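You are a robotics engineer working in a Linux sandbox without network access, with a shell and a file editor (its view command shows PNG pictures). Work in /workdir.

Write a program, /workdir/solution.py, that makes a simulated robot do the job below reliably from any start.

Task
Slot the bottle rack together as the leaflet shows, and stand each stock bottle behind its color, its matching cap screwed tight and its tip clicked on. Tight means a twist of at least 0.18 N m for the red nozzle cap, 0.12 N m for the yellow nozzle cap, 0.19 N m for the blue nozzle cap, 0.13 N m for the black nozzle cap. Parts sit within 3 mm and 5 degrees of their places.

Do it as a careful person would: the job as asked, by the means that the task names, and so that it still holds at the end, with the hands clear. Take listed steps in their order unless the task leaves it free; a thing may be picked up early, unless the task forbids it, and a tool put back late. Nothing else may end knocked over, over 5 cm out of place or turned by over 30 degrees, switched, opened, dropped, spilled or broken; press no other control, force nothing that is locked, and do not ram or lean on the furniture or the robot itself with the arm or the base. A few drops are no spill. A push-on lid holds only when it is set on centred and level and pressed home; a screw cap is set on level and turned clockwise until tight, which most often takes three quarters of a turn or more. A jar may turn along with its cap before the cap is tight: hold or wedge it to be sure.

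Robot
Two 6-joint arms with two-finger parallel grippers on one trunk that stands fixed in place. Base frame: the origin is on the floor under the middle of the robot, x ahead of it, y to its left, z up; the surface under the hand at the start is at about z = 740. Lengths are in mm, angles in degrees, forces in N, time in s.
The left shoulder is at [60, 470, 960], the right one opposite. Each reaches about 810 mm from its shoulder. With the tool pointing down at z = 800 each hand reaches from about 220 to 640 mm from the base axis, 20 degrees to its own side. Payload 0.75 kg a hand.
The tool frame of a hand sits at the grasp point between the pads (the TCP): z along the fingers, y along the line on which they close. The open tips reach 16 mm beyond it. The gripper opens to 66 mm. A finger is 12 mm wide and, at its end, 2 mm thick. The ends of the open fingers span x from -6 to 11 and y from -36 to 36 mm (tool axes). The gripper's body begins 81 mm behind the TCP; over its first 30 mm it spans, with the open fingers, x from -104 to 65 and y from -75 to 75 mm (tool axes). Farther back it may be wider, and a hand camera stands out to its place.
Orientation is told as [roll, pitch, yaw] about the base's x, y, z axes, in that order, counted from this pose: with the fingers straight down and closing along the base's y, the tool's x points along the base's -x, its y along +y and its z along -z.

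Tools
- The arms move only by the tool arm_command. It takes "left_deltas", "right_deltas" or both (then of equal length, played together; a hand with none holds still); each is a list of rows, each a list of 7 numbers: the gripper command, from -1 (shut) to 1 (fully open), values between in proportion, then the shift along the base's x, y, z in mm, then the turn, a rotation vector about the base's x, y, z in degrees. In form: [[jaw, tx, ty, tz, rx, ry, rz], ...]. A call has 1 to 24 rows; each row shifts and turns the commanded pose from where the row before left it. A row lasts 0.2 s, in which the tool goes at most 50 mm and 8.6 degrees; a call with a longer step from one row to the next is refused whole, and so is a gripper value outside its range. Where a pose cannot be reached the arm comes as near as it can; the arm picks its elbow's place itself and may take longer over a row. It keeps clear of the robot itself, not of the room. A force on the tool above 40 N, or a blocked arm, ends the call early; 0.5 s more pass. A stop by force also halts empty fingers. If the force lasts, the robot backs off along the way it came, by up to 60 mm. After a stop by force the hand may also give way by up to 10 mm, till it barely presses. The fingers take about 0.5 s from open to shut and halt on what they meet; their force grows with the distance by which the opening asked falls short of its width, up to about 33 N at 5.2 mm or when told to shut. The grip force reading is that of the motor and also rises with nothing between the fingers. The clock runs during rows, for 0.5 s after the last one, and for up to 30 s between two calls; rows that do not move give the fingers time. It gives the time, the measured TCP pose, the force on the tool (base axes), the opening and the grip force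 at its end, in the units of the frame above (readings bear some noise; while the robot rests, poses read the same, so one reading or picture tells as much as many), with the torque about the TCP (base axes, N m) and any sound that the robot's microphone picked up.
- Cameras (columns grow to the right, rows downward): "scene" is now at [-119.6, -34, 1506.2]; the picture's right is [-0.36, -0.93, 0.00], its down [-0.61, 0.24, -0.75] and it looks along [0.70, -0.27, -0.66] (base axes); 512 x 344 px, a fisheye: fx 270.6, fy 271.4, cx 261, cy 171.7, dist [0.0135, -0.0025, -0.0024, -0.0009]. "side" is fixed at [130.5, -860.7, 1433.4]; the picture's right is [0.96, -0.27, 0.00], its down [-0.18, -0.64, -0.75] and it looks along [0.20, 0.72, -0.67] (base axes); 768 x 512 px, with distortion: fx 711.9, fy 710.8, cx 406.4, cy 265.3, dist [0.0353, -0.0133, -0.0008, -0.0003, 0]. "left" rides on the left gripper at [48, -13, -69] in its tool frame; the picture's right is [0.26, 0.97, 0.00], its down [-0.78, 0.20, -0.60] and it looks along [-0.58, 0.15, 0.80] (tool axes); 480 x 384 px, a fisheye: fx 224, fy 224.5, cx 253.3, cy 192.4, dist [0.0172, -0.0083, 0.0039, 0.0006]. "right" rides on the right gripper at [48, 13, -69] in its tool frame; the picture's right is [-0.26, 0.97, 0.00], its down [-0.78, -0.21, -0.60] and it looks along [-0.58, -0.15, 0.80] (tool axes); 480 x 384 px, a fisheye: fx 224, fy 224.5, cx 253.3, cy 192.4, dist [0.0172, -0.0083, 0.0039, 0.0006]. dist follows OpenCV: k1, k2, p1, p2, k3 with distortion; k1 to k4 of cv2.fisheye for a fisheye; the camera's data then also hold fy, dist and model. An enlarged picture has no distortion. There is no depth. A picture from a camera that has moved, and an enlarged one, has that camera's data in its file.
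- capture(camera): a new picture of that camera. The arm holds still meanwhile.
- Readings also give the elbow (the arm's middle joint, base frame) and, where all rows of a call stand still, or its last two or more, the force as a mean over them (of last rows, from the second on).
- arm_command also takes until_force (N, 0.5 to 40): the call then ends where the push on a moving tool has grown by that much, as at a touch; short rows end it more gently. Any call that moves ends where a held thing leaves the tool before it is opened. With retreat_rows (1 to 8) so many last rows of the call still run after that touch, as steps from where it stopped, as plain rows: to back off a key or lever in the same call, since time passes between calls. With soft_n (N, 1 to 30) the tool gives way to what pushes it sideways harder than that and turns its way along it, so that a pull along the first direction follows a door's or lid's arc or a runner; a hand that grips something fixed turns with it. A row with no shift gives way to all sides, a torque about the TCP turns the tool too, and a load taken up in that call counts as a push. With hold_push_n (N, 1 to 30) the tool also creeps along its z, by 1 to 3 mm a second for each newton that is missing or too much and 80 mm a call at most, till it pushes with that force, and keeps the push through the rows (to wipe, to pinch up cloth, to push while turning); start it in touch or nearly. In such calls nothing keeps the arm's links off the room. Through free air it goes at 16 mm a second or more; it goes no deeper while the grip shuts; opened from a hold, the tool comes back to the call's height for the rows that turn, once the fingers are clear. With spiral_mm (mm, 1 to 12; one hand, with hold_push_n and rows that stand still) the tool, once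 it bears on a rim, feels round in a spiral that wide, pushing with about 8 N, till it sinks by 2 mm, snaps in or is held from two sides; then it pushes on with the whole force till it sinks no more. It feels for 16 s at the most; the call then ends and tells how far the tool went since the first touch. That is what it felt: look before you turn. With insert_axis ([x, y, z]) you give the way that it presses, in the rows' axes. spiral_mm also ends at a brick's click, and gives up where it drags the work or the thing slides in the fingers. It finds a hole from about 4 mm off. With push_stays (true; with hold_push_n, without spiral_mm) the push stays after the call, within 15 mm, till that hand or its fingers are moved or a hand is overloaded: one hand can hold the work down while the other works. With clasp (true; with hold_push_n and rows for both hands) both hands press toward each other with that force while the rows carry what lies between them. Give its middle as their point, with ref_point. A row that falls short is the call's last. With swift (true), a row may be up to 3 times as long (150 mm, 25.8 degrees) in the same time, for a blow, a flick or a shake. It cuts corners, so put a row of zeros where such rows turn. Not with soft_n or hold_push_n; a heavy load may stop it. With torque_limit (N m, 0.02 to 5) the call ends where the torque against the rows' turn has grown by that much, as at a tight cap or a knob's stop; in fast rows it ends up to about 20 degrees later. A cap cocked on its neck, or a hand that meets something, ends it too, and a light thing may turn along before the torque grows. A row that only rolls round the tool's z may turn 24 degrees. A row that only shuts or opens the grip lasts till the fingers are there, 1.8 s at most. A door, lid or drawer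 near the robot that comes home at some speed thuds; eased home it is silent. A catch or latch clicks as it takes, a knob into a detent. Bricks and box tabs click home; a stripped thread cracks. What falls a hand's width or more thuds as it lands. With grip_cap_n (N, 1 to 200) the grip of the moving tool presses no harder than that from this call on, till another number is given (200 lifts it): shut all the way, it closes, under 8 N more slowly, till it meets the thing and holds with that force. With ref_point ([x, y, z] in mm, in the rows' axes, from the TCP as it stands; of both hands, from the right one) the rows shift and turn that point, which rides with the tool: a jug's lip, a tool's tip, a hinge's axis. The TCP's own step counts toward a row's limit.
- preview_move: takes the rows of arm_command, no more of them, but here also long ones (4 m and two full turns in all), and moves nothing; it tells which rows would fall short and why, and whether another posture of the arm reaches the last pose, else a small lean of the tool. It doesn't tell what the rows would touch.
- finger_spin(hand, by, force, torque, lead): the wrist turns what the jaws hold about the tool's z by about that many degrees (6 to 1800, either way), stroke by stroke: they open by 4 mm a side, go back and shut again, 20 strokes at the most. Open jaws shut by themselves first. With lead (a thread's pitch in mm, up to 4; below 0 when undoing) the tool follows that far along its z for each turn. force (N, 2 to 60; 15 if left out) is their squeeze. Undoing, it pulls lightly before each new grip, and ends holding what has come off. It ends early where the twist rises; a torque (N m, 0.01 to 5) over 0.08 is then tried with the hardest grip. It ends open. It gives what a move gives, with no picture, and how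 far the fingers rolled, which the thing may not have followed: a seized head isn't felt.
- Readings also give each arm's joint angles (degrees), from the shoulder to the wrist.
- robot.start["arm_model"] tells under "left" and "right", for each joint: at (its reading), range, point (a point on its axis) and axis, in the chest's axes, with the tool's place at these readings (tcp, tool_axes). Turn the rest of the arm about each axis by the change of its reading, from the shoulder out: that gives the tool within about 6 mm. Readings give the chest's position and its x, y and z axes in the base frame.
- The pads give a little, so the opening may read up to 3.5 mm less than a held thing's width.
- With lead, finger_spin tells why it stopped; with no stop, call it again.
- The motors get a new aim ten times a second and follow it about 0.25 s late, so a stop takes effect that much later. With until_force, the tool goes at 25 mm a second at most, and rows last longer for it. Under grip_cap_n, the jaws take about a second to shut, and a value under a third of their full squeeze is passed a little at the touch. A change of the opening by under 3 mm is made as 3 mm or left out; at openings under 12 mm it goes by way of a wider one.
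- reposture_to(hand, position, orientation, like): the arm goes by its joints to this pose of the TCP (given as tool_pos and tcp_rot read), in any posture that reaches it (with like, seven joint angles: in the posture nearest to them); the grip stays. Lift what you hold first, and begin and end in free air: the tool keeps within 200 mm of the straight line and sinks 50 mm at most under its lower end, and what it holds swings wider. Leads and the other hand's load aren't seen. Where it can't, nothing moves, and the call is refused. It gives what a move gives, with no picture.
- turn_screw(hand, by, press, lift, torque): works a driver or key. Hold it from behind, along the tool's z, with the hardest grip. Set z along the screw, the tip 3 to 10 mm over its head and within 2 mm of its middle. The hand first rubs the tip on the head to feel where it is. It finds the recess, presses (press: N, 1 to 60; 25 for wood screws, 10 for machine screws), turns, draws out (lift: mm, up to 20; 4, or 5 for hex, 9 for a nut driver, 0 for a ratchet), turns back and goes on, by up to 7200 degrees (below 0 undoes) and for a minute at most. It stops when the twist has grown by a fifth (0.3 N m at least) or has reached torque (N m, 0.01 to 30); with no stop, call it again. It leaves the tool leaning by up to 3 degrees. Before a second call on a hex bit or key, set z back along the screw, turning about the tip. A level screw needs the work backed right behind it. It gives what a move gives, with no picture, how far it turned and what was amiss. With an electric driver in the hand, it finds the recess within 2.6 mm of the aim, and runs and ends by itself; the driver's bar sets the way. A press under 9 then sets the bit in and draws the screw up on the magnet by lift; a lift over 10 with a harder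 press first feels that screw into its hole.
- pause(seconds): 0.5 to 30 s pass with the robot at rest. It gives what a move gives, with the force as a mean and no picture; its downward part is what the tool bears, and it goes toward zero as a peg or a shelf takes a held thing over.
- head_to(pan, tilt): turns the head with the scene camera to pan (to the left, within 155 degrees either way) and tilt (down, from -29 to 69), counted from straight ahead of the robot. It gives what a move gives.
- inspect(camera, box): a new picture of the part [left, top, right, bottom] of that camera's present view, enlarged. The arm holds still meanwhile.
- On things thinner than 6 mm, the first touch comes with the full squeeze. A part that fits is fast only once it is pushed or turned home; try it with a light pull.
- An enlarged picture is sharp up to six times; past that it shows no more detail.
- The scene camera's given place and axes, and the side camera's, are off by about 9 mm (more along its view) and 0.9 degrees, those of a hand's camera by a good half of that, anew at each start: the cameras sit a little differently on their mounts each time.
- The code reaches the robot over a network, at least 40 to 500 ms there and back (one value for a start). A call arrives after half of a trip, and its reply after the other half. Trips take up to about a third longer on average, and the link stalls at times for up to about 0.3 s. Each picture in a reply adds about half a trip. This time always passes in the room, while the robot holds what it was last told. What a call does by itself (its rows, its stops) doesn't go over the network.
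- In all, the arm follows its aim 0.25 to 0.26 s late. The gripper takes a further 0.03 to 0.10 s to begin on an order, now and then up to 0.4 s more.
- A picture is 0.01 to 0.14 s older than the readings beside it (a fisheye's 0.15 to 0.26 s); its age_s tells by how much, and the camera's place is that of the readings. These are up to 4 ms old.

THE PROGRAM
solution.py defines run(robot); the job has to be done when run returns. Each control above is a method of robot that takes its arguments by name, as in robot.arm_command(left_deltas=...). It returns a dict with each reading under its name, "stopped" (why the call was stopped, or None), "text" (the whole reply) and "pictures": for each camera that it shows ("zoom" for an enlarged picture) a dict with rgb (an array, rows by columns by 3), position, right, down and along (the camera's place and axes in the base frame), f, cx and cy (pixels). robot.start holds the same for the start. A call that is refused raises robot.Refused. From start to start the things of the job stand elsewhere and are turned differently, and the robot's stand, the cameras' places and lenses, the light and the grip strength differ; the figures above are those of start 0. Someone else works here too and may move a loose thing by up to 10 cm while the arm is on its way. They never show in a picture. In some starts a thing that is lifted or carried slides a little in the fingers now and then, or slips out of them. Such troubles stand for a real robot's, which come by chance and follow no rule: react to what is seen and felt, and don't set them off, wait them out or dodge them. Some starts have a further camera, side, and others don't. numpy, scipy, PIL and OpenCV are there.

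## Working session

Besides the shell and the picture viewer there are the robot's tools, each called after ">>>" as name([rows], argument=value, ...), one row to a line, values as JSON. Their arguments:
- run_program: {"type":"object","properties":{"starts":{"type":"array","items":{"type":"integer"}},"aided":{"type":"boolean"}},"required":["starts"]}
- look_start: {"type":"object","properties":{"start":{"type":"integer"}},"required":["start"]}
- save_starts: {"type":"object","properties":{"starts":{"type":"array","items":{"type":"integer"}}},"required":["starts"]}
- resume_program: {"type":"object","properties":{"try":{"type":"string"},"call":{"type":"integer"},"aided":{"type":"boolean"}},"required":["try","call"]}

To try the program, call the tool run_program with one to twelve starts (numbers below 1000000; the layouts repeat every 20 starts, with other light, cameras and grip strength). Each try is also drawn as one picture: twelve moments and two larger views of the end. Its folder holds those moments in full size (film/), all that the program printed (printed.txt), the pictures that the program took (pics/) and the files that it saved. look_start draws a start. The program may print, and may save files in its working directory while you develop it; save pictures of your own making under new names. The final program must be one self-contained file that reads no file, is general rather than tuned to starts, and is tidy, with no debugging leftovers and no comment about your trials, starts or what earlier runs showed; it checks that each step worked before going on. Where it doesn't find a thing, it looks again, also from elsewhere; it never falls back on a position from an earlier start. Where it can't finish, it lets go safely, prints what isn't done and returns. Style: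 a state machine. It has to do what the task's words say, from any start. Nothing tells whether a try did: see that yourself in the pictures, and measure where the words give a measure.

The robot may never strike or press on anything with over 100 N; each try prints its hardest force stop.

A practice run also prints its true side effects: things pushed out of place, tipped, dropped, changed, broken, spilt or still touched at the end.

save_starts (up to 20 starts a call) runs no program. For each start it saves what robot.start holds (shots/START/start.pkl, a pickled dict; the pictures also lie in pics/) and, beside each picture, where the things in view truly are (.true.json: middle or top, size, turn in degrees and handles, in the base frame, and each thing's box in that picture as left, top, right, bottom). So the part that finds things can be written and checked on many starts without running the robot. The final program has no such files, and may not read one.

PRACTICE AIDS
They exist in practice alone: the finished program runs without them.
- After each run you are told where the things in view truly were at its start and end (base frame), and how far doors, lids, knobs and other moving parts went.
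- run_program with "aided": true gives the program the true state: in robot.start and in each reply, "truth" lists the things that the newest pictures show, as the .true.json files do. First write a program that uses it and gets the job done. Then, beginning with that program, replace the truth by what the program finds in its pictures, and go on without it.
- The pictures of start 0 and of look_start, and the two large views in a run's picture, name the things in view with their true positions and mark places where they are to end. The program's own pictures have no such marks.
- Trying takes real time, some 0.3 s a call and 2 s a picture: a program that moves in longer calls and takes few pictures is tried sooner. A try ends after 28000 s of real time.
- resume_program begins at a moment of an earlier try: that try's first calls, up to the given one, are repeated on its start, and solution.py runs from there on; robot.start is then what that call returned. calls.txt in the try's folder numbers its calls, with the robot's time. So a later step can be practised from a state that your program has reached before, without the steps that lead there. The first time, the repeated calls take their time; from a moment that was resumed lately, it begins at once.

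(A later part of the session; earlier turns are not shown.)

```bash
cd /workdir && cat src/i_job.py src/f_scene.py
```

```text
# ---------------------------------------------------------------- the job

State = enum.Enum("State", "SURVEY CHOOSE FIND EXAMINE SHIFT_RACK TAKE FIT PUT_ASIDE SCREW CHECK INSPECT CENTRE RECOVER FINISH DONE")
Step = collections.namedtuple("Step", "title parts host seat")
MOST_TRIES, MOST_TROUBLES = 8, 40


class Job:
    """The state machine. Each state is a method that returns the next state."""

    def __init__(self, robot):
        self.link, self.scene = Link(robot), Scene()
        self.hands, self.head = Hands(self.link, self.scene), Head(self.link)
        self.planner = self.hands.planner
        self.step = self.part = self.arm = self.trouble = None
        self.doubtful, self.passed, self.places = set(self.scene.tips.values()), set(), []
        self.tries, self.troubles, self.fittings = collections.Counter(), 0, 0

    def run(self, state=State.SURVEY):
        while state is not State.DONE:
            checkpoint(self, state)  # dev
            try:
                state = getattr(self, state.name.lower())()
            except Trouble as trouble:
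                print(f"Trouble: {trouble}")
                self.trouble, self.troubles = trouble, self.troubles + 1
                state = State.DONE if state is State.FINISH else State.RECOVER if self.troubles < MOST_TROUBLES else State.FINISH

    def may_try(self, what, most=MOST_TRIES):
        self.tries[what] += 1
        return self.tries[what] <= most

    def open_steps(self):
        """What is still to do, in the leaflet's order; the cells far from the right arm come first."""
        scene, base = self.scene, self.scene.base
        colours = sorted(COLORS, key=lambda c: base.known and -np.linalg.norm(apply(base.T, (CELLS[c], 0, 0)) - self.hands.right.chain.shoulder))
        taken = [thing.seat[0, 3] for thing in scene.dividers if thing.fast]
        spare = [thing for thing in scene.dividers if not thing.fast]
        steps = [Step(f"slot in divider {k}", spare, base, pose((x, 0, GROOVE_FLOOR), rot_z(90)))
                 for k, x in enumerate(STATIONS, 1) if x not in taken]
        steps += [Step("slot in the rail", [scene.rail], base, pose((0, -HALF_SPAN, FLOOR_TOP)))] * (not scene.rail.fast)
        steps += [Step(f"stand the {c} bottle in the rack", [scene.bottles[c]], base, pose((CELLS[c], 0, FLOOR_TOP)))
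                  for c in colours if not scene.bottles[c].fast]
        steps += [Step(f"set the {c} cap on", [scene.caps[c]], scene.bottles[c], pose((0, 0, LOOSE_CAP)))
                  for c in colours if scene.caps[c].host is None]
        steps += [Step(f"screw the {c} cap tight", [scene.caps[c]], scene.bottles[c], pose((0, 0, TIGHT_CAP)))
                  for c in colours if not scene.caps[c].fast]
        return steps + [Step(f"click the {c} tip on", [scene.tips[c]], scene.caps[c], pose((0, 0, TIP_SEAT)))
                        for c in colours if not scene.tips[c].fast]

    def survey(self):
        """Finds the parts from the head, and calibrates head and arms against them."""
        scene, head = self.scene, self.head
        for arm in self.hands.arms:
            arm.repost(self.hands.parking(arm))
        view = head.panorama(*HEAD_SPAN)
        for thing in 2 * [scene.base, scene.rail, *scene.bottles.values()]:
            if not thing.known:
                scene.spot(view, view.T, [thing], HEAD_SPAN, (0, 0), 0.5 if thing.round else 0.35, rests=slice(1))
        if not scene.base.known:
            raise Trouble("the rack's base is not to be seen")
        scene.table = Table(view, view.T, scene.known)
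        scene.spot(view, view.T, scene.dividers, *self.region([scene.rail], 300), 0.4, rests=slice(1))
        scene.table = Table(view, view.T, scene.known)
        for cap in scene.caps.values():
            scene.spot(view, view.T, [cap], *self.region(scene.bottles.values(), 280), 0.5, rests=slice(1))
        marks = scene.known
        survey = Survey([head, *self.hands.arms], marks)
        survey.absorb(head, view, marks)
        for arm, near in ((self.hands.right, scene.caps.values()), (self.hands.left, scene.dividers)):
            self.calibrate(survey, arm, marks, [thing for thing in near if thing.known] or [scene.base])
        for thing in marks:
            thing.rest(thing.own)
        scene.table = Table(view, head.camera(view), marks)
        for tip in scene.tips.values():
            scene.spot(view, head.camera(view), [tip], *self.region(scene.caps.values(), 170), 0.48)
        self.tries["surveyed"] = 1
        return State.CHOOSE

    @staticmethod
    def region(things, reach):
        centres = [thing.middle for thing in things if thing.known]
        return (centres, reach) if centres else (HEAD_SPAN, (0, 0))

    def calibrate(self, survey, arm, marks, near):
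        """Shows the arm's camera the things from several sides."""
        seated, good = False, 0
        sides = [(0, 0, 0), (-110, 0, 0), (0, 25, 60), (0, 25, -60), (100, 0, 0)]
        views = [(near, side) for side in sides] + [([self.scene.base], side) for side in sides]
        for k, (things, side) in enumerate(views):
            T = self.planner.vantage(arm, np.mean([thing.middle for thing in things], 0), 130, *side)
            if T is None or (good >= 6 and k > len(sides)):
                continue
            self.hands.travel(arm, T)
            view = arm.picture()
            seated = seated or survey.seat_camera(arm, view)
            good += bool(survey.absorb(arm, view, marks, 380))
            note("calibrate", arm.name, k, seated, good, arm.error.round(1), np.sqrt(np.diag(survey.P))[survey.blocks[arm]][:6].round(2))  # dev
        if good < 3:
            raise Trouble(f"the {arm.name} hand's camera could not be calibrated")

    def choose(self):
        """Picks the next step and the part for it."""
        scene, steps = self.scene, self.open_steps()
        if not scene.base.known:
            self.part = scene.base
            return State.FIND
        if not steps:
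            return State.INSPECT
        self.step = steps[0]
        if not scene.base.riders and self.rack_cost() > self.planner.rack_places()[0][0] + 15 and self.may_try("shift", 4):
            return State.SHIFT_RACK
        if not self.may_try(self.step.title):
            return State.FINISH
        place = apply(self.step.host.T, self.step.seat[:3, 3])
        self.step.parts.sort(key=lambda part: np.linalg.norm(part.middle - place) + 500 * (not part.stands) if part.known else math.inf)
        self.part = self.step.parts[0]
        if not self.part.known:
            return State.FIND
        if self.part.host is self.step.host and self.part.kind == "cap":
            return State.SCREW
        return State.EXAMINE if self.part in self.doubtful else State.TAKE

    def find(self):
        """Looks for the missing part near where it was, then from the head, then all over the table."""
        part, scene = self.part, self.scene
        kin = [thing.middle for thing in scene.known if thing.kind == part.kind and thing.host is None]
        likely = part.last_seen if part.last_seen is not None else np.mean(kin or [TABLE_MIDDLE], 0)
        grid = sorted((vec(x, y, MAT_TOP) for y in (-330, -130, 70, 270, 470) for x in (290, 480)), key=lambda at: np.linalg.norm(at - likely))
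        if not self.search_around(vec(*likely[:2], MAT_TOP), (0, 90, -90)):
            for arm in self.hands.arms:
                self.hands.park(arm)
            view = self.head.panorama(*HEAD_SPAN)
            if not (scene.spot(view, self.head.camera(view), [part], HEAD_SPAN, (0, 0), 0.6) or any(self.search_around(at, (0,)) for at in grid)):
                print(f"The {part.name} is nowhere to be found.")
                return State.FINISH
        return State.EXAMINE

    def search_around(self, centre, spins):
        for arm in self.hands.look_down_on(centre, 190, spins):
            view = arm.picture()
            if self.scene.spot(view, arm.camera(view), [self.part], [centre], 190, 0.55, [arm.fingers()]):
                return True
        return False

    def examine(self):
        self.hands.examine(self.part)
        self.doubtful.discard(self.part)
        return State.CHOOSE if self.part is self.scene.base else State.TAKE

    def rack_cost(self):
        T = self.scene.base.T
        return float(self.planner.rack_costs(T[0, 3:], T[1, 3:], vec(heading(T[:3, 0])))[0])

    def shift_rack(self):
        """Moves the base to where both arms can work on it."""
        base, options = self.scene.base, []
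        for cost, goal in self.planner.rack_places():
            if options and cost > min(option[0] for option in options):
                break
            way = self.planner.sweep(base.T, goal)
            plan = way and self.planner.grasp(base, [goal], way)
            if plan:
                options.append((cost + 0.3 * plan.cost + 0.06 * abs(wrap(heading(goal[:3, 0]) - heading(base.T[:3, 0]))), plan, way))
        if options:
            _, plan, way = min(options, key=lambda option: option[0])
            self.arm, self.part = plan.arm, base
            note("rack", plan.arm.name, plan.goal[:3, 3], heading(plan.goal[:3, 0]), plan.cost, min(o[0] for o in options), self.rack_cost())  # dev
            if self.hands.take(base, plan):
                self.hands.carry_base(plan.arm, way)
        return State.CHOOSE

    def take(self):
        """Takes a part that can go straight to its place, or else one that has to be turned or passed on first."""
        goal = self.step.host.T @ self.step.seat
        parts = [part for part in self.step.parts if part.known]
        for rest, self.part in itertools.product([None] + self.part.rests()[:1 + self.part.round], parts):
            self.places = [] if rest is None else self.planner.stopovers(self.part, rest, goal)
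            plan = self.planner.grasp(self.part, [goal] if rest is None else self.places)
            if plan:
                self.arm, self.fittings = plan.arm, 0
                note("plan", self.part.name, len(self.places), plan.arm.name, round(plan.cost, 1), plan.arm.solve(self.part.T @ plan.spin @ inv(plan.grip)).round(), plan.arm.solve(plan.goal @ inv(plan.grip)).round(), round(angle_between(plan.grip[:3, 2], -UP)))  # dev
                return State.CHOOSE if not self.hands.take(self.part, plan) else State.PUT_ASIDE if self.places else State.FIT
        raise Lost(parts[0], "can't be taken as it lies")

    def fit(self):
        hands, arm, (_, _, host, seat) = self.hands, self.arm, self.step
        self.fittings += 1
        if self.part.kind == "bottle":
            hands.stand_in(arm, seat)
        elif self.part.kind == "cap":
            hands.set_on(arm, host, seat)
        elif self.part.kind == "tip":
            hands.click_on(arm, host, seat)
        else:
            hands.slot_in(arm, seat)
        return State.CHECK

    def put_aside(self):
        self.hands.put_aside(self.arm, self.places)
        return State.CHOOSE

    def screw(self):
        self.arm = self.hands.left
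        screwing = Screwing(self.hands, self.part)
        screwing.take_places()
        screwing.tighten(screwing.run_down())
        return State.CHECK

    def check(self):
        """Looks whether the part just left really sits in its place. A click or a tight thread tells more than a picture."""
        part, seat = self.part, self.step.seat
        if not self.hands.review(part, self.arm):
            raise Lost(part)
        miss, tilt = part.seat[:3, 3] - seat[:3, 3], angle_between(part.seat[:3, 2], UP)
        note("check", part.name, miss.round(1), round(tilt, 1))  # dev
        felt = part.kind == "tip" or seat[2, 3] == TIGHT_CAP
        if not felt and (np.abs(miss).max() > (4.0 if part.round else 2.3) or tilt > (8 if part.round else 3)):
            part.rest(part.T)
            raise Trouble(f"the {part.name} does not sit in its place")
        part.fast = felt or part.kind != "cap"
        part.seat = pose(part.seat[:3, 3] * (1, 1, 0) + seat[:3, 3] * UP) if part.kind == "bottle" else seat
        return State.CHOOSE

    def inspect(self):
        """Looks each finished bottle over once more."""
        self.arm = self.hands.left
        self.hands.park(self.hands.right)
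        for colour in [colour for colour in COLORS if colour not in self.passed]:
            self.part = self.scene.caps[colour]
            capping = Capping(self.hands, self.part)
            capping.arrive()
            if not self.hands.review(self.scene.tips[colour], self.arm):
                raise Lost(self.scene.tips[colour])
            note("inspect", colour, (capping.astray @ self.scene.base.T[:3, :3]).round(1))  # dev
            audit(self, colour)  # dev
            if np.linalg.norm(capping.astray) > 1.7 and self.may_try(f"centre {colour}", 3):
                return State.CENTRE
            self.passed.add(colour)
        return State.FINISH

    def centre(self):
        Capping(self.hands, self.part).centre()
        return State.INSPECT

    def recover(self):
        """Gets the hands clear and the picture of things right after a trouble."""
        if not self.tries["surveyed"]:
            return State.SURVEY if self.may_try("survey", 2) else State.FINISH
        for arm in reversed(self.hands.arms):
            if arm.held and not arm.grips:
                print(f"The {arm.held.name} has slipped from the fingers.")
                arm.held.last_seen, arm.held = arm.load[:3, 3], None
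            if arm.tool()[2, 3] < 1000:
                self.hands.withdraw(arm)
                arm.repost(arm.tool(), arm.q)
        lost = self.trouble.thing if isinstance(self.trouble, Lost) else None
        if self.arm and self.arm.held:
            if not self.may_try(self.step.title):
                return State.FINISH
            return State.FIT if self.fittings in (1, 2) and self.part is not self.scene.base and not isinstance(self.trouble, (Lost, Awkward)) else State.PUT_ASIDE
        if lost and lost.known and (lost.host is None or not self.hands.review(lost)):
            lost.forget()
        return State.CHOOSE

    def finish(self):
        """Tells what is left undone, puts down what is still held and takes the hands away."""
        steps = self.open_steps()
        print("Not done: " + "; ".join(step.title for step in steps) if steps else "The rack is together and filled.")
        if self.tries["surveyed"]:
            for arm in self.hands.arms:
                if arm.held:
                    self.hands.put_aside(arm)
            for arm in reversed(self.hands.arms):
                self.hands.park(arm)
        return State.DONE


def run(robot):
    return develop(robot)  # dev
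    Job(robot).run()


HEAD_SPAN = (170, -560), (780, 760)
PLATFORM_FRONT, PLATFORM_TOP, SHOULDERS, SHOULDER_RADIUS = 172.0, 848.0, vec(60, 470), 70.0
GRIP_SPREAD, SLID_SPREAD = vec(1.0, 0.3, 1.0, 0.5, 1.5, 0.5), vec(4, 0.4, 5, 1, 10, 1)
SEAT_SPREAD = {"divider": vec(1, 1, 3, 1.5, 1.5, 1), "rail": vec(1, 1, 3, 1.5, 1.5, 1), "bottle": vec(1.5, 1.5, 0.7, 0.7, 0.7, 0.1),
               "cap": vec(0.7, 0.7, 3, 3, 3, 0.1), "tip": vec(0.5, 0.5, 3, 3, 3, 0.1)}
FAST_SPREAD = vec(0.4, 0.4, 0.6, 0.7, 0.7, 0.1)
# Below what agreement a thing may have slid in the fingers; the rail is seen too edgewise to tell.
SLIDE_SUSPECTED = {"rail": 0.0, "tip": 1.1}
Fit = collections.namedtuple("Fit", "camera bodies free slid")


def convincing(body):
    return body.seen >= 12 and body.agreement > 0.5


def refuted(body):
    return body.seen >= 25 and body.agreement < 0.3


class Scene:
    """The parts of the job and the table that they stand on."""

    def __init__(self):
        self.base, self.rail = Thing("base", None, BASE), Thing("rail", None, RAIL)
        self.dividers = [Thing("divider", None, DIVIDER) for _ in STATIONS]
        self.bottles, self.caps, self.tips = ({colour: Thing(kind, colour, shapes[colour]) for colour in COLORS}
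                                              for kind, shapes in (("bottle", BOTTLE), ("cap", CAP), ("tip", TIP)))
        self.things = [self.base, *self.dividers, self.rail, *self.bottles.values(), *self.caps.values(), *self.tips.values()]
        self.table = None

    @property
    def known(self):
        return [thing for thing in self.things if thing.known]

    def bodies(self, apart=()):
        """A body for each thing that can move by itself or is listed, with what it carries."""
        units = [thing for thing in self.known if thing.host is None or thing.kind == "bottle" or thing in apart]
        return {thing: Body(thing.parts(units), thing.T) for thing in units}

    def clearance(self, balls, without=()):
        """The least gap from the balls to the table, and that to everything else."""
        centres, radii = balls[:, :3], balls[:, 3]
        platform = box_gap((centres[:, ::2] - (PLATFORM_FRONT, PLATFORM_TOP))[None])
        shoulder = np.hypot(centres[:, 0] - SHOULDERS[0], np.abs(centres[:, 1]) - SHOULDERS[1]) - SHOULDER_RADIUS
        gap = (np.minimum.reduce([self.table.before_leaflet(centres), platform, shoulder]) - radii).min()
        for thing in self.known:
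            if thing not in without:
                near = np.linalg.norm(centres - thing.middle, axis=1) - radii < thing.shape.radius + min(gap, 40)
                if near.any():
                    gap = min(gap, (thing.shape.gap(apply(inv(thing.T), centres[near])) - radii[near]).min())
        return (centres[:, 2] - radii - self.table.floor(centres)).min(), gap

    def spot(self, view, camera, things, centres, reach, least, others=(), rests=slice(None)):
        """Looks in one view for things of one shape around the centres; those found come to rest there."""
        first = things[0]
        spots = spots_around(np.mean(centres, 0), np.ptp(centres, axis=0)[:2] / 2 + reach, first)
        if np.isscalar(reach):
            spots = spots[np.linalg.norm(spots[:, None] - np.array(centres)[:, :2], axis=2).min(1) < reach]
        spots = np.c_[spots, np.full(len(spots), TABLE_TOP if first.kind == "base" else MAT_TOP)]
        if self.table is not None and first.kind != "base":
            spots[:, 2] = self.table.floor(spots)
            spots = spots[self.table.before_leaflet(spots) > 0]
        for decoy in first.decoys:
            spots = spots[np.linalg.norm(spots[:, :2] - decoy[:2], axis=1) > 20]
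        found = find(view, camera, first, spots, [*self.bodies().values(), *others], first.rests()[rests], len(things))
        note("spot", first.name, [(round(v, 2), T[:3, 3].round().tolist(), round(T[2, 2])) for v, T in found])  # dev
        for thing, (verdict, T) in zip(things, found):
            if verdict > least:
                thing.rest(T)
        return all(thing.known for thing in things)

    def look(self, arm, *targets, shift=2.5):
        """Measures the targets, what carries them and the thing in the hand, all as the hand sees them.
        Returns the fitted body of each."""
        view = arm.picture()
        expected, tool = arm.camera(view), arm.tool()
        chain = list(dict.fromkeys(thing for target in targets for thing in target.lineage))
        for thing in chain:
            if thing.host is None:
                thing.own = levelled(thing.own, thing.resting)
        doubt = self.joint_doubt(chain, shift)

        def attempt(starts, wander=False, slide=False):
            units = self.bodies(chain)
            free, joint = [units.pop(thing) for thing in chain], doubt
            for body, T in zip(free, starts):
                body.T, body.spread = T, np.ones(6)
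            groups = [(range(len(chain)), covariance(footing_spread(8, 4)))] if wander else []
            if arm.held:
                free.append(Body(arm.held.parts(), tool @ arm.first_grip, np.ones(6), rides=True))
                lever = tool[:3, :3] @ (arm.first_grip[:3, 3] - PAD)
                joint = block_diag(doubt, covariance(SLID_SPREAD if slide else GRIP_SPREAD, tool[:3, :3], lever))
                groups += [([len(chain)], joint[-6:, -6:])] if slide else []
            bodies = free + [body for thing, body in units.items() if in_sight(view, expected, thing.T, thing.shape, 450)] + [arm.fingers()]
            for group, spread in groups:
                pivot = bodies[group[0]].T[:3, 3]
                step, _ = search(view, expected, patches(view, expected, bodies, group), pivot, spread)
                for k in group:
                    bodies[k].T = nudged(bodies[k].T, step, pivot)
            camera, _ = refine([view], expected, bodies, joint, (10, 6, 4, 2.5))
            return Fit(camera, bodies, free, slide)

        starts = [[thing.T for thing in chain]] + [[T] for thing in chain if len(chain) == 1 for T in thing.lookalikes()]
        best = max(map(attempt, starts), key=lambda fit: matched(fit.free))
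        fits = [best]  # dev
        if any(body.agreement < 0.7 for body in best.free[:len(chain)]):
            wider = [attempt(start, wander=True) for start in starts]
            fits += wider  # dev
            best = max([best] + wider, key=lambda fit: matched(fit.free) + 8 * (fit is best))
        if arm.held and best.free[-1].agreement < SLIDE_SUSPECTED.get(arm.held.kind, 0.9):
            slid = attempt([expected @ inv(best.camera) @ body.T for body in best.free[:len(chain)]], slide=True)
            fits += [slid]  # dev
            if slid.free[-1].agreement > best.free[-1].agreement + 0.07 and matched(slid.free[-1:]) > matched(best.free[-1:]):
                best = slid
        seen(self, arm, view, best, expected, chain, fits)  # dev
        found = dict(zip(chain + [arm.held], best.free))
        for thing in chain:
            if any(convincing(found[other]) for other in chain if thing in other.lineage):
                thing.put(expected @ inv(best.camera) @ found[thing].T)
        if arm.held and convincing(found[arm.held]):
            arm.grip = arm.eye() @ inv(best.camera) @ found[arm.held].T
            arm.first_grip = arm.grip if best.slid else arm.first_grip
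        compare(self, arm, chain)  # dev
        return found

    @staticmethod
    def joint_doubt(chain, shift):
        """The covariance of the camera and of things that move along with what carries them."""
        spreads = [covariance(footing_spread(shift, shift / 2) if thing.host is None else
                              FAST_SPREAD if thing.fast and thing.kind != "bottle" else SEAT_SPREAD[thing.kind]) for thing in chain]
        links = np.eye(6 * len(chain))
        for (i, thing), (j, host) in itertools.product(enumerate(chain), repeat=2):
            if host in thing.lineage[:-1]:
                links[6 * i:6 * i + 6, 6 * j:6 * j + 6] = np.eye(6)
                links[6 * i:6 * i + 3, 6 * j + 3:6 * j + 6] = np.radians(np.cross(np.eye(3), thing.T[:3, 3] - host.T[:3, 3])).T
        return block_diag(2 * CAMERA_SLACK, links @ block_diag(*spreads) @ links.T) if chain else 2 * CAMERA_SLACK

    def confirm(self, arm, target, shift=2.5):
        """Measures the target, or at least what carries it; raises Lost where the picture tells otherwise."""
        found = self.look(arm, target, shift=shift)
        for thing in target.lineage:
            above = [found[other] for other in target.lineage if thing in other.lineage]
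            if not any(map(convincing, above)) and (thing.host is None or refuted(found[thing])):
                raise Lost(thing)
```

```bash
cd /workdir && cat src/g_plan.py
```

```text
# ---------------------------------------------------------------- planning

PAD = vec(FINGER_MIDDLE, 0, 8)
# How far above its place a thing is first brought.
ENTRY = {"base": 12.0, "divider": 75.0, "rail": 75.0, "bottle": 68.0, "cap": 30.0, "tip": 32.0}
# Where round things are held: height, how far from the fingers' ends, width there, and a cost.
WAISTS = {"bottle": [(74, 11, 46.8, 0), (100, 5.5, 26.0, 5)], "cap": [(7.5, 5, 32.4, 0)], "tip": [(12, 6, 12.5, 0)]}
AROUND, APART, CRUISE = 18.0, 12.0, 900.0
# A bottle is lifted by its cap and held from the side; the hand on the cap sweeps drums (radius, from what height).
LIFT, SIDE_GRIP, STAND_OFF = 45.0, 52.0, 75.0
TURNING_HAND = np.array([(34, 0), (55, 40), (69, 80), (80, 89), (116, 98)], float)
LOOSE_CAP, TIGHT_CAP, TIP_SEAT = BOTTLE_HEIGHT - 7.0, BOTTLE_HEIGHT - 12.0, 18.5
Grip = collections.namedtuple("Grip", "cost T width")
Plan = collections.namedtuple("Plan", "cost arm grip width spin goal")


def hand_balls(T, opening):
    """The hand's balls at the tool pose T, the more generous the farther from the fingers' ends."""
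    beads = hand_beads(round(opening))
    return np.c_[apply(T, beads[:, :3]), beads[:, 3] + 0.05 * (FINGER_END - beads[:, 2])]


def load_balls(T, shape):
    points = apply(T, shape.points[::max(1, len(shape.points) // 150)])
    return np.c_[points, np.zeros(len(points))]


def pinch(point, R, depth):
    """The pose, in the tool's frame, of a thing whose `point` lies between the pads, `depth` from their ends."""
    return inv(pose(point, R) @ pose((-FINGER_MIDDLE, 0, depth - FINGER_END)))


def grips(thing):
    """The ways to hold a thing."""
    if thing.round:
        leans = (0, 15, 25, 32, 40) if thing.stands else (0, 10, 20, 35, 45, 50, 55, 60, 70, 90)
        return [Grip(cost + 0.12 * abs(lean) + 2 * (lean < 0), pinch((0, 0, height), tool_rotation(0, lean), depth), width)
                for height, depth, width, cost in WAISTS[thing.kind] for lean in sorted({*leans, *(-lean for lean in leans)})]
    places = {"base": [(x, HALF_SPAN, RACK_TOP - 8, 0.06 * abs(x)) for x in (-85.5, -28.5, 28.5, 85.5)],
              "divider": [(11, 0, DIVIDER_HEIGHT - 5, 0)],
              "rail": [(x, 0, RAIL_HEIGHT - 8, 0) for x in (-26, 26)]}[thing.kind]
    return [Grip(cost + 0.4 * abs(lean), pinch(point, tool_rotation(yaw, lean), 12), 6.0)
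            for *point, cost in places for yaw in (0, 180) for lean in (0, -12, 12, -24, 24)]


def spins(thing, T):
    """The turns about its own axis after which a thing at T can be taken with level jaws."""
    if not thing.round:
        return [np.eye(4)]
    if T[2, 2] > 0.99:
        return [pose(R=rot_z(angle)) for angle in range(0, 360, 15)]
    return [pose(R=rot_z(heading(T[2, :2]) + angle)) for angle in (0, 180)]


def laid_out(x, y, yaw, local):
    """For arrays of places and headings, where the local points come to lie on the table."""
    flat = (x + 1j * y)[..., None] + np.exp(1j * np.radians(yaw))[..., None] * (np.array(local) @ (1, 1j))
    return np.stack([flat.real, flat.imag, np.full(flat.shape, TABLE_TOP)], -1)


class Planner:
    """Chooses grasps, places and paths that the arms can manage without touching anything."""

    def __init__(self, scene, left, right):
        self.scene, self.left, self.right, self.arms = scene, left, right, (left, right)

    def awkwardness(self, arm, T, rise, opening, without=(), slack=0.0):
        """A cost for coming down by `rise` to the tool pose T; `slack` eats into the safety margins."""
        q = arm.solve(T)
        cost = arm.strain(q, slack)
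        if cost < math.inf:
            cost = max(cost, arm.strain(arm.solve(shifted(T, UP * rise), q), slack) / 2)
        if cost < math.inf:
            floor, gap = self.scene.clearance(hand_balls(T, opening), without)
            cost = cost + 1.5 * max(0, 6 - gap) if min(floor, gap) > 0.3 - slack / 2 else math.inf
        return cost

    def off_the_floor(self, T, grip):
        """The grip on a thing at T, moved up until the fingers' ends are clear of what it rests on."""
        tool = T @ inv(grip)
        ends = apply(tool, [(x, 0, FINGER_END) for x in (-1, 9)])
        return inv(shifted(tool, UP * max(0, self.scene.table.floor(T[:3, 3]) + 2 - ends[:, 2].min()))) @ T

    def grasp(self, thing, goals, by=()):
        """The cheapest way for an arm to take the thing and bring it to one of the goals, or None.
        `by` are poses that the thing has to pass through."""
        best = None
        for arm, (cost, nominal, width) in itertools.product(self.arms, sorted(grips(thing), key=lambda grip: grip.cost)):
            if best is not None and cost > best.cost:
                continue
            takes = []
            for spin in spins(thing, thing.T):
                grip = self.off_the_floor(thing.T @ spin, nominal)
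                takes.append((self.awkwardness(arm, thing.T @ spin @ inv(grip), 45, width + AROUND), grip, spin))
            taking, grip, spin = min(takes, key=lambda item: item[0])
            if taking < math.inf and arm.route([T @ inv(grip) for T in by], near=arm.solve(thing.T @ spin @ inv(grip))) is not None:
                placing, goal = self.placing(arm, thing, grip, width, goals)
                if cost + taking + placing < (best.cost if best else math.inf):
                    best = Plan(cost + taking + placing, arm, grip, width, spin, goal)
        return best

    def placing(self, arm, thing, grip, width, goals, slack=0.0):
        """The cost and pose of the handiest goal for a thing held with that grip."""
        choices = [goal @ spin for goal in goals for spin in spins(thing, goal)]
        return min(((self.awkwardness(arm, T @ inv(grip), ENTRY[thing.kind], width + APART, [thing], slack), T) for T in choices),
                   key=lambda item: item[0], default=(math.inf, None))

    def free_places(self, thing, rest):
        """Poses in which the thing could rest that way on bare table near the middle, with room for a hand around it."""
        table = self.scene.table
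        yaws = [0] if thing.round and rest[2, 2] > 0.9 else np.arange(0, 360, 45)
        x, y, yaw = np.meshgrid(np.arange(270.0, 620, 15), np.arange(-420.0, 540, 15), yaws)
        footprint = laid_out(x, y, yaw, load_balls(rest, thing.shape)[::6, :2])
        fits = (table.room(footprint).min(-1) > 6) & (table.before_leaflet(footprint).min(-1) > 70)
        rack = [other for other in self.scene.known if other.lineage[0] is self.scene.base]
        places = []
        for k in sorted(np.flatnonzero(fits), key=lambda k: math.dist((x.flat[k], y.flat[k]), TABLE_MIDDLE[:2])):
            T = pose((x.flat[k], y.flat[k], TABLE_TOP), rot_z(yaw.flat[k])) @ rest
            if all(np.linalg.norm(deviation(T, U)) > 44 for U in places):
                balls = load_balls(T, thing.shape)[::3]
                beside_rack = min(other.shape.gap(apply(inv(other.T), balls[:, :3])).min() for other in rack) if rack else 100
                if beside_rack > 70 and self.scene.clearance(balls, [thing])[1] > 35:
                    places.append(T)
            if len(places) == 10:
                break
        return places

    def stopovers(self, thing, rest, goal):
        """The best free places from which the thing, resting that way, can be taken to the goal."""
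        own, found = thing.own, []
        for thing.own in self.free_places(thing, rest):
            plan = self.grasp(thing, [goal])
            found += [(plan.cost, thing.own)] if plan else []
        thing.own = own
        return [T for cost, T in found if cost < min(cost for cost, _ in found) + 8]

    def side_grip(self, T):
        """The handiest pose and joint angles of the right hand for holding a bottle at T from behind the rack,
        under the left hand; or None."""
        arm, options = self.right, []
        lifted = [thing for thing in self.scene.known if np.linalg.norm((thing.T - T)[:2, 3]) < 10 and thing.round]
        for lean, askew in itertools.product((79, 83, 87), range(-16, 17, 4)):
            yaw = heading(self.scene.base.T[:3, 1]) + 180 + askew
            tool = pose(T[:3, 3]) @ inv(pinch((0, 0, SIDE_GRIP), tool_rotation(yaw, lean), 6))
            waiting = tool @ pose((0, 0, -STAND_OFF))
            balls = np.vstack([hand_balls(tool, 55), hand_balls(waiting, 55)])
            beside, above = np.linalg.norm(balls[:, :2] - T[:2, 3], axis=1), balls[:, 2] - T[2, 3] - TIGHT_CAP
            apart = (box_gap(np.dstack([beside - TURNING_HAND[:, :1], TURNING_HAND[:, 1:] - above])) - balls[:, 3]).min()
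            gap = min(apart, *self.scene.clearance(balls, lifted))
            for bend in (1, -1) if gap > -1 else ():
                like = bend * np.eye(6)[4]
                strain = max(arm.strain(arm.solve(U, like)) for U in (tool, waiting))
                options.append((strain + 8 * (bend * arm.q[4] < 0) + 0.3 * abs(askew) + 2 * max(0, 12 - gap), tool, arm.solve(waiting, like)))
        cost, *best = min(options, key=lambda option: option[0], default=[math.inf])
        return best if cost < math.inf else None

    def gap_at(self, arm, q):
        T = arm.tool(q)
        balls = hand_balls(T, max(arm.read("opening"), (arm.jaw + 1) * FULL_OPENING / 2))
        if arm.held:
            balls = np.vstack([balls, load_balls(T @ arm.grip, arm.held.shape)])
        theirs = hand_balls((self.left if arm is self.right else self.right).tool(), FULL_OPENING)
        apart = np.linalg.norm(balls[:, None, :3] - theirs[:, :3], axis=2) - balls[:, 3:] - theirs[:, 3]
        return min(apart.min(), *self.scene.clearance(balls))

    def raised(self, arm, q, height):
        """Joint angles with the tool lifted to that height, drawn toward the shoulder if need be."""
        T = arm.tool(q)
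        if T[2, 3] > height - 5:
            return q
        inward = unit((arm.chain.shoulder - T[:3, 3]) * (1, 1, 0))
        for pull in range(0, 200, 15):
            higher = arm.solve(shifted(T, UP * (height - T[2, 3]) + pull * inward), q)
            if arm.strain(higher) < math.inf:
                return higher
        return q - (0, math.degrees((height - T[2, 3]) / 500), 0, 0, 0, 0)

    def travel(self, arm, T, like=None):
        """Takes the tool to T by the joints, as high over the things as it has to."""
        start, end = arm.q, arm.solve(T, like)
        if end is None:
            raise Trouble(f"the {arm.name} arm can't reach {T[:3, 3].round()}")
        needed = min(22.0, self.gap_at(arm, start) - 1.5, self.gap_at(arm, end) - 1.5)
        low = min(arm.tool()[2, 3], T[2, 3])
        if not arm.held and np.linalg.norm((arm.tool() - T)[:2, 3]) > 120:
            low = max(low, CRUISE)
        ways = []
        for height in low + np.arange(0, 330, 30):
            corners = [start, self.raised(arm, start, height), self.raised(arm, end, height), end]
            ways.append((min(self.least_gap(arm, a, b) for a, b in zip(corners, corners[1:])), corners))
            if ways[-1][0] > needed:
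                break
        gap, corners = max(ways, key=lambda way: way[0])
        if gap < min(needed, 3):
            raise Trouble(f"the {arm.name} arm finds no free way to {T[:3, 3].round()}")
        arm.follow([q for before, q in zip(corners, corners[1:]) if np.abs(q - before).max() > 0.01 for _ in range(2)] or [end])
        if np.abs(arm.q - end).max() > 15:
            note("  astray", arm.q.round(), end.round())  # dev
            arm.repost(T, end)

    def least_gap(self, arm, first, last):
        length = np.abs((last - first) * (10, 10, 8, 4, 4, 2.5)).max()
        return min((self.gap_at(arm, first + (last - first) * way / length) for way in np.arange(20, length, 20)), default=math.inf)

    def vantage(self, arm, point, distance, spin=0.0, lean=0.0, toward=0.0):
        """A free tool pose from which the hand's camera looks down on the point, or None."""
        bearing = heading(point - arm.chain.shoulder)
        for further, reach in itertools.product((0, 40), (0, 15, -15, 30)):
            R = rot_z(bearing) @ rot_y(-reach) @ rot_z(toward) @ rot_y(-lean) @ rot_z(spin - toward) @ DOWN
            T = pose(point - 30 * R[:, 0] - (distance + further) * R[:, 2], R)
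            if arm.strain(arm.solve(T)) < 20 and min(self.scene.clearance(hand_balls(T, FULL_OPENING))) > 25:
                return T
        return None

    def rack_costs(self, x, y, yaw):
        """How badly the rack would stand at these places: the left arm has to reach straight down on all of it
        from the rail's side, the right one has to reach its cells from above and behind, and it needs bare table."""
        def beyond(reach, local, arm):
            away = np.linalg.norm((laid_out(x, y, yaw, local) - arm.chain.shoulder)[..., :2], axis=-1)
            return np.maximum(0, away.max(-1) - reach)

        table, left, right = self.scene.table, self.left, self.right
        cells, stations = [(at, 0) for at in CELLS.values()], [(at, 0) for at in STATIONS]
        wrists = [(at, 197) for at in CELLS.values()]
        nearest = laid_out(x, y, yaw, [(at, 197 + STAND_OFF) for at in CELLS.values()])[..., 0].min(-1)
        room = table.room(laid_out(x, y, yaw, list(itertools.product(np.linspace(-132, 132, 7), (-48, 0, 48))))).min(-1)
        ahead = table.before_leaflet(laid_out(x, y, yaw, stations + wrists)).min(-1)
        outward = np.degrees(np.arctan2(y - left.chain.shoulder[1], x - left.chain.shoulder[0]))
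        return (0.3 * beyond(600, cells, right) + 1.5 * beyond(700, cells, right) + 3.0 * beyond(535, wrists, right)
                + 1.5 * np.maximum(0, PLATFORM_FRONT + 10 - nearest)
                + 1.0 * beyond(550, stations, left) + 3.0 * beyond(555, cells, left) + 0.4 * np.abs(wrap(yaw + 90 - outward))
                + 2.0 * np.maximum(0, 14 - room) + 200 * (room < 1) + 1.0 * np.maximum(0, 95 - ahead))

    def rack_places(self):
        """Poses for the rack's base with their costs, best first."""
        x, y, yaw = np.meshgrid(np.arange(260.0, 640, 10), np.arange(-120.0, 320, 10), np.arange(0.0, 360, 7.5))
        costs = self.rack_costs(x, y, yaw)
        places = []
        for k in np.argsort(costs, axis=None)[:3000]:
            T = pose((x.flat[k], y.flat[k], TABLE_TOP), rot_z(yaw.flat[k]))
            if all(np.linalg.norm(deviation(T, U) * (1, 1, 1, 2, 2, 2)) > 28 for _, U in places):
                places.append((costs.flat[k], T))
            if len(places) == 16:
                break
        return places

    def sweep(self, start, end):
        """Poses by which the base, lifted a little, gets from start to end clear of the other things; or None."""
        base = self.scene.base
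        turning = wrap(heading(end[:3, 0]) - heading(start[:3, 0]))
        middle = (start[:3, 3] + end[:3, 3]) / 2
        riders = [thing for thing in self.scene.known if base in thing.lineage]
        for detour in [(0, 0)] + [(r * math.cos(a), r * math.sin(a)) for r in (30, 60) for a in np.arange(8) * math.pi / 4]:
            poses = [pose(start[:3, 3] * (1 - s) ** 2 + (middle + 2 * vec(*detour, 0)) * 2 * s * (1 - s) + end[:3, 3] * s ** 2 + UP * ENTRY["base"],
                          rot_z(turning * s) @ start[:3, :3]) for s in np.linspace(0, 1, 13)]
            gaps = [self.scene.clearance(load_balls(T, BASE), riders)[1] for T in poses]
            if min(gaps) > min(15, gaps[0] - 2, gaps[-1] - 2):
                return poses
        return None
```

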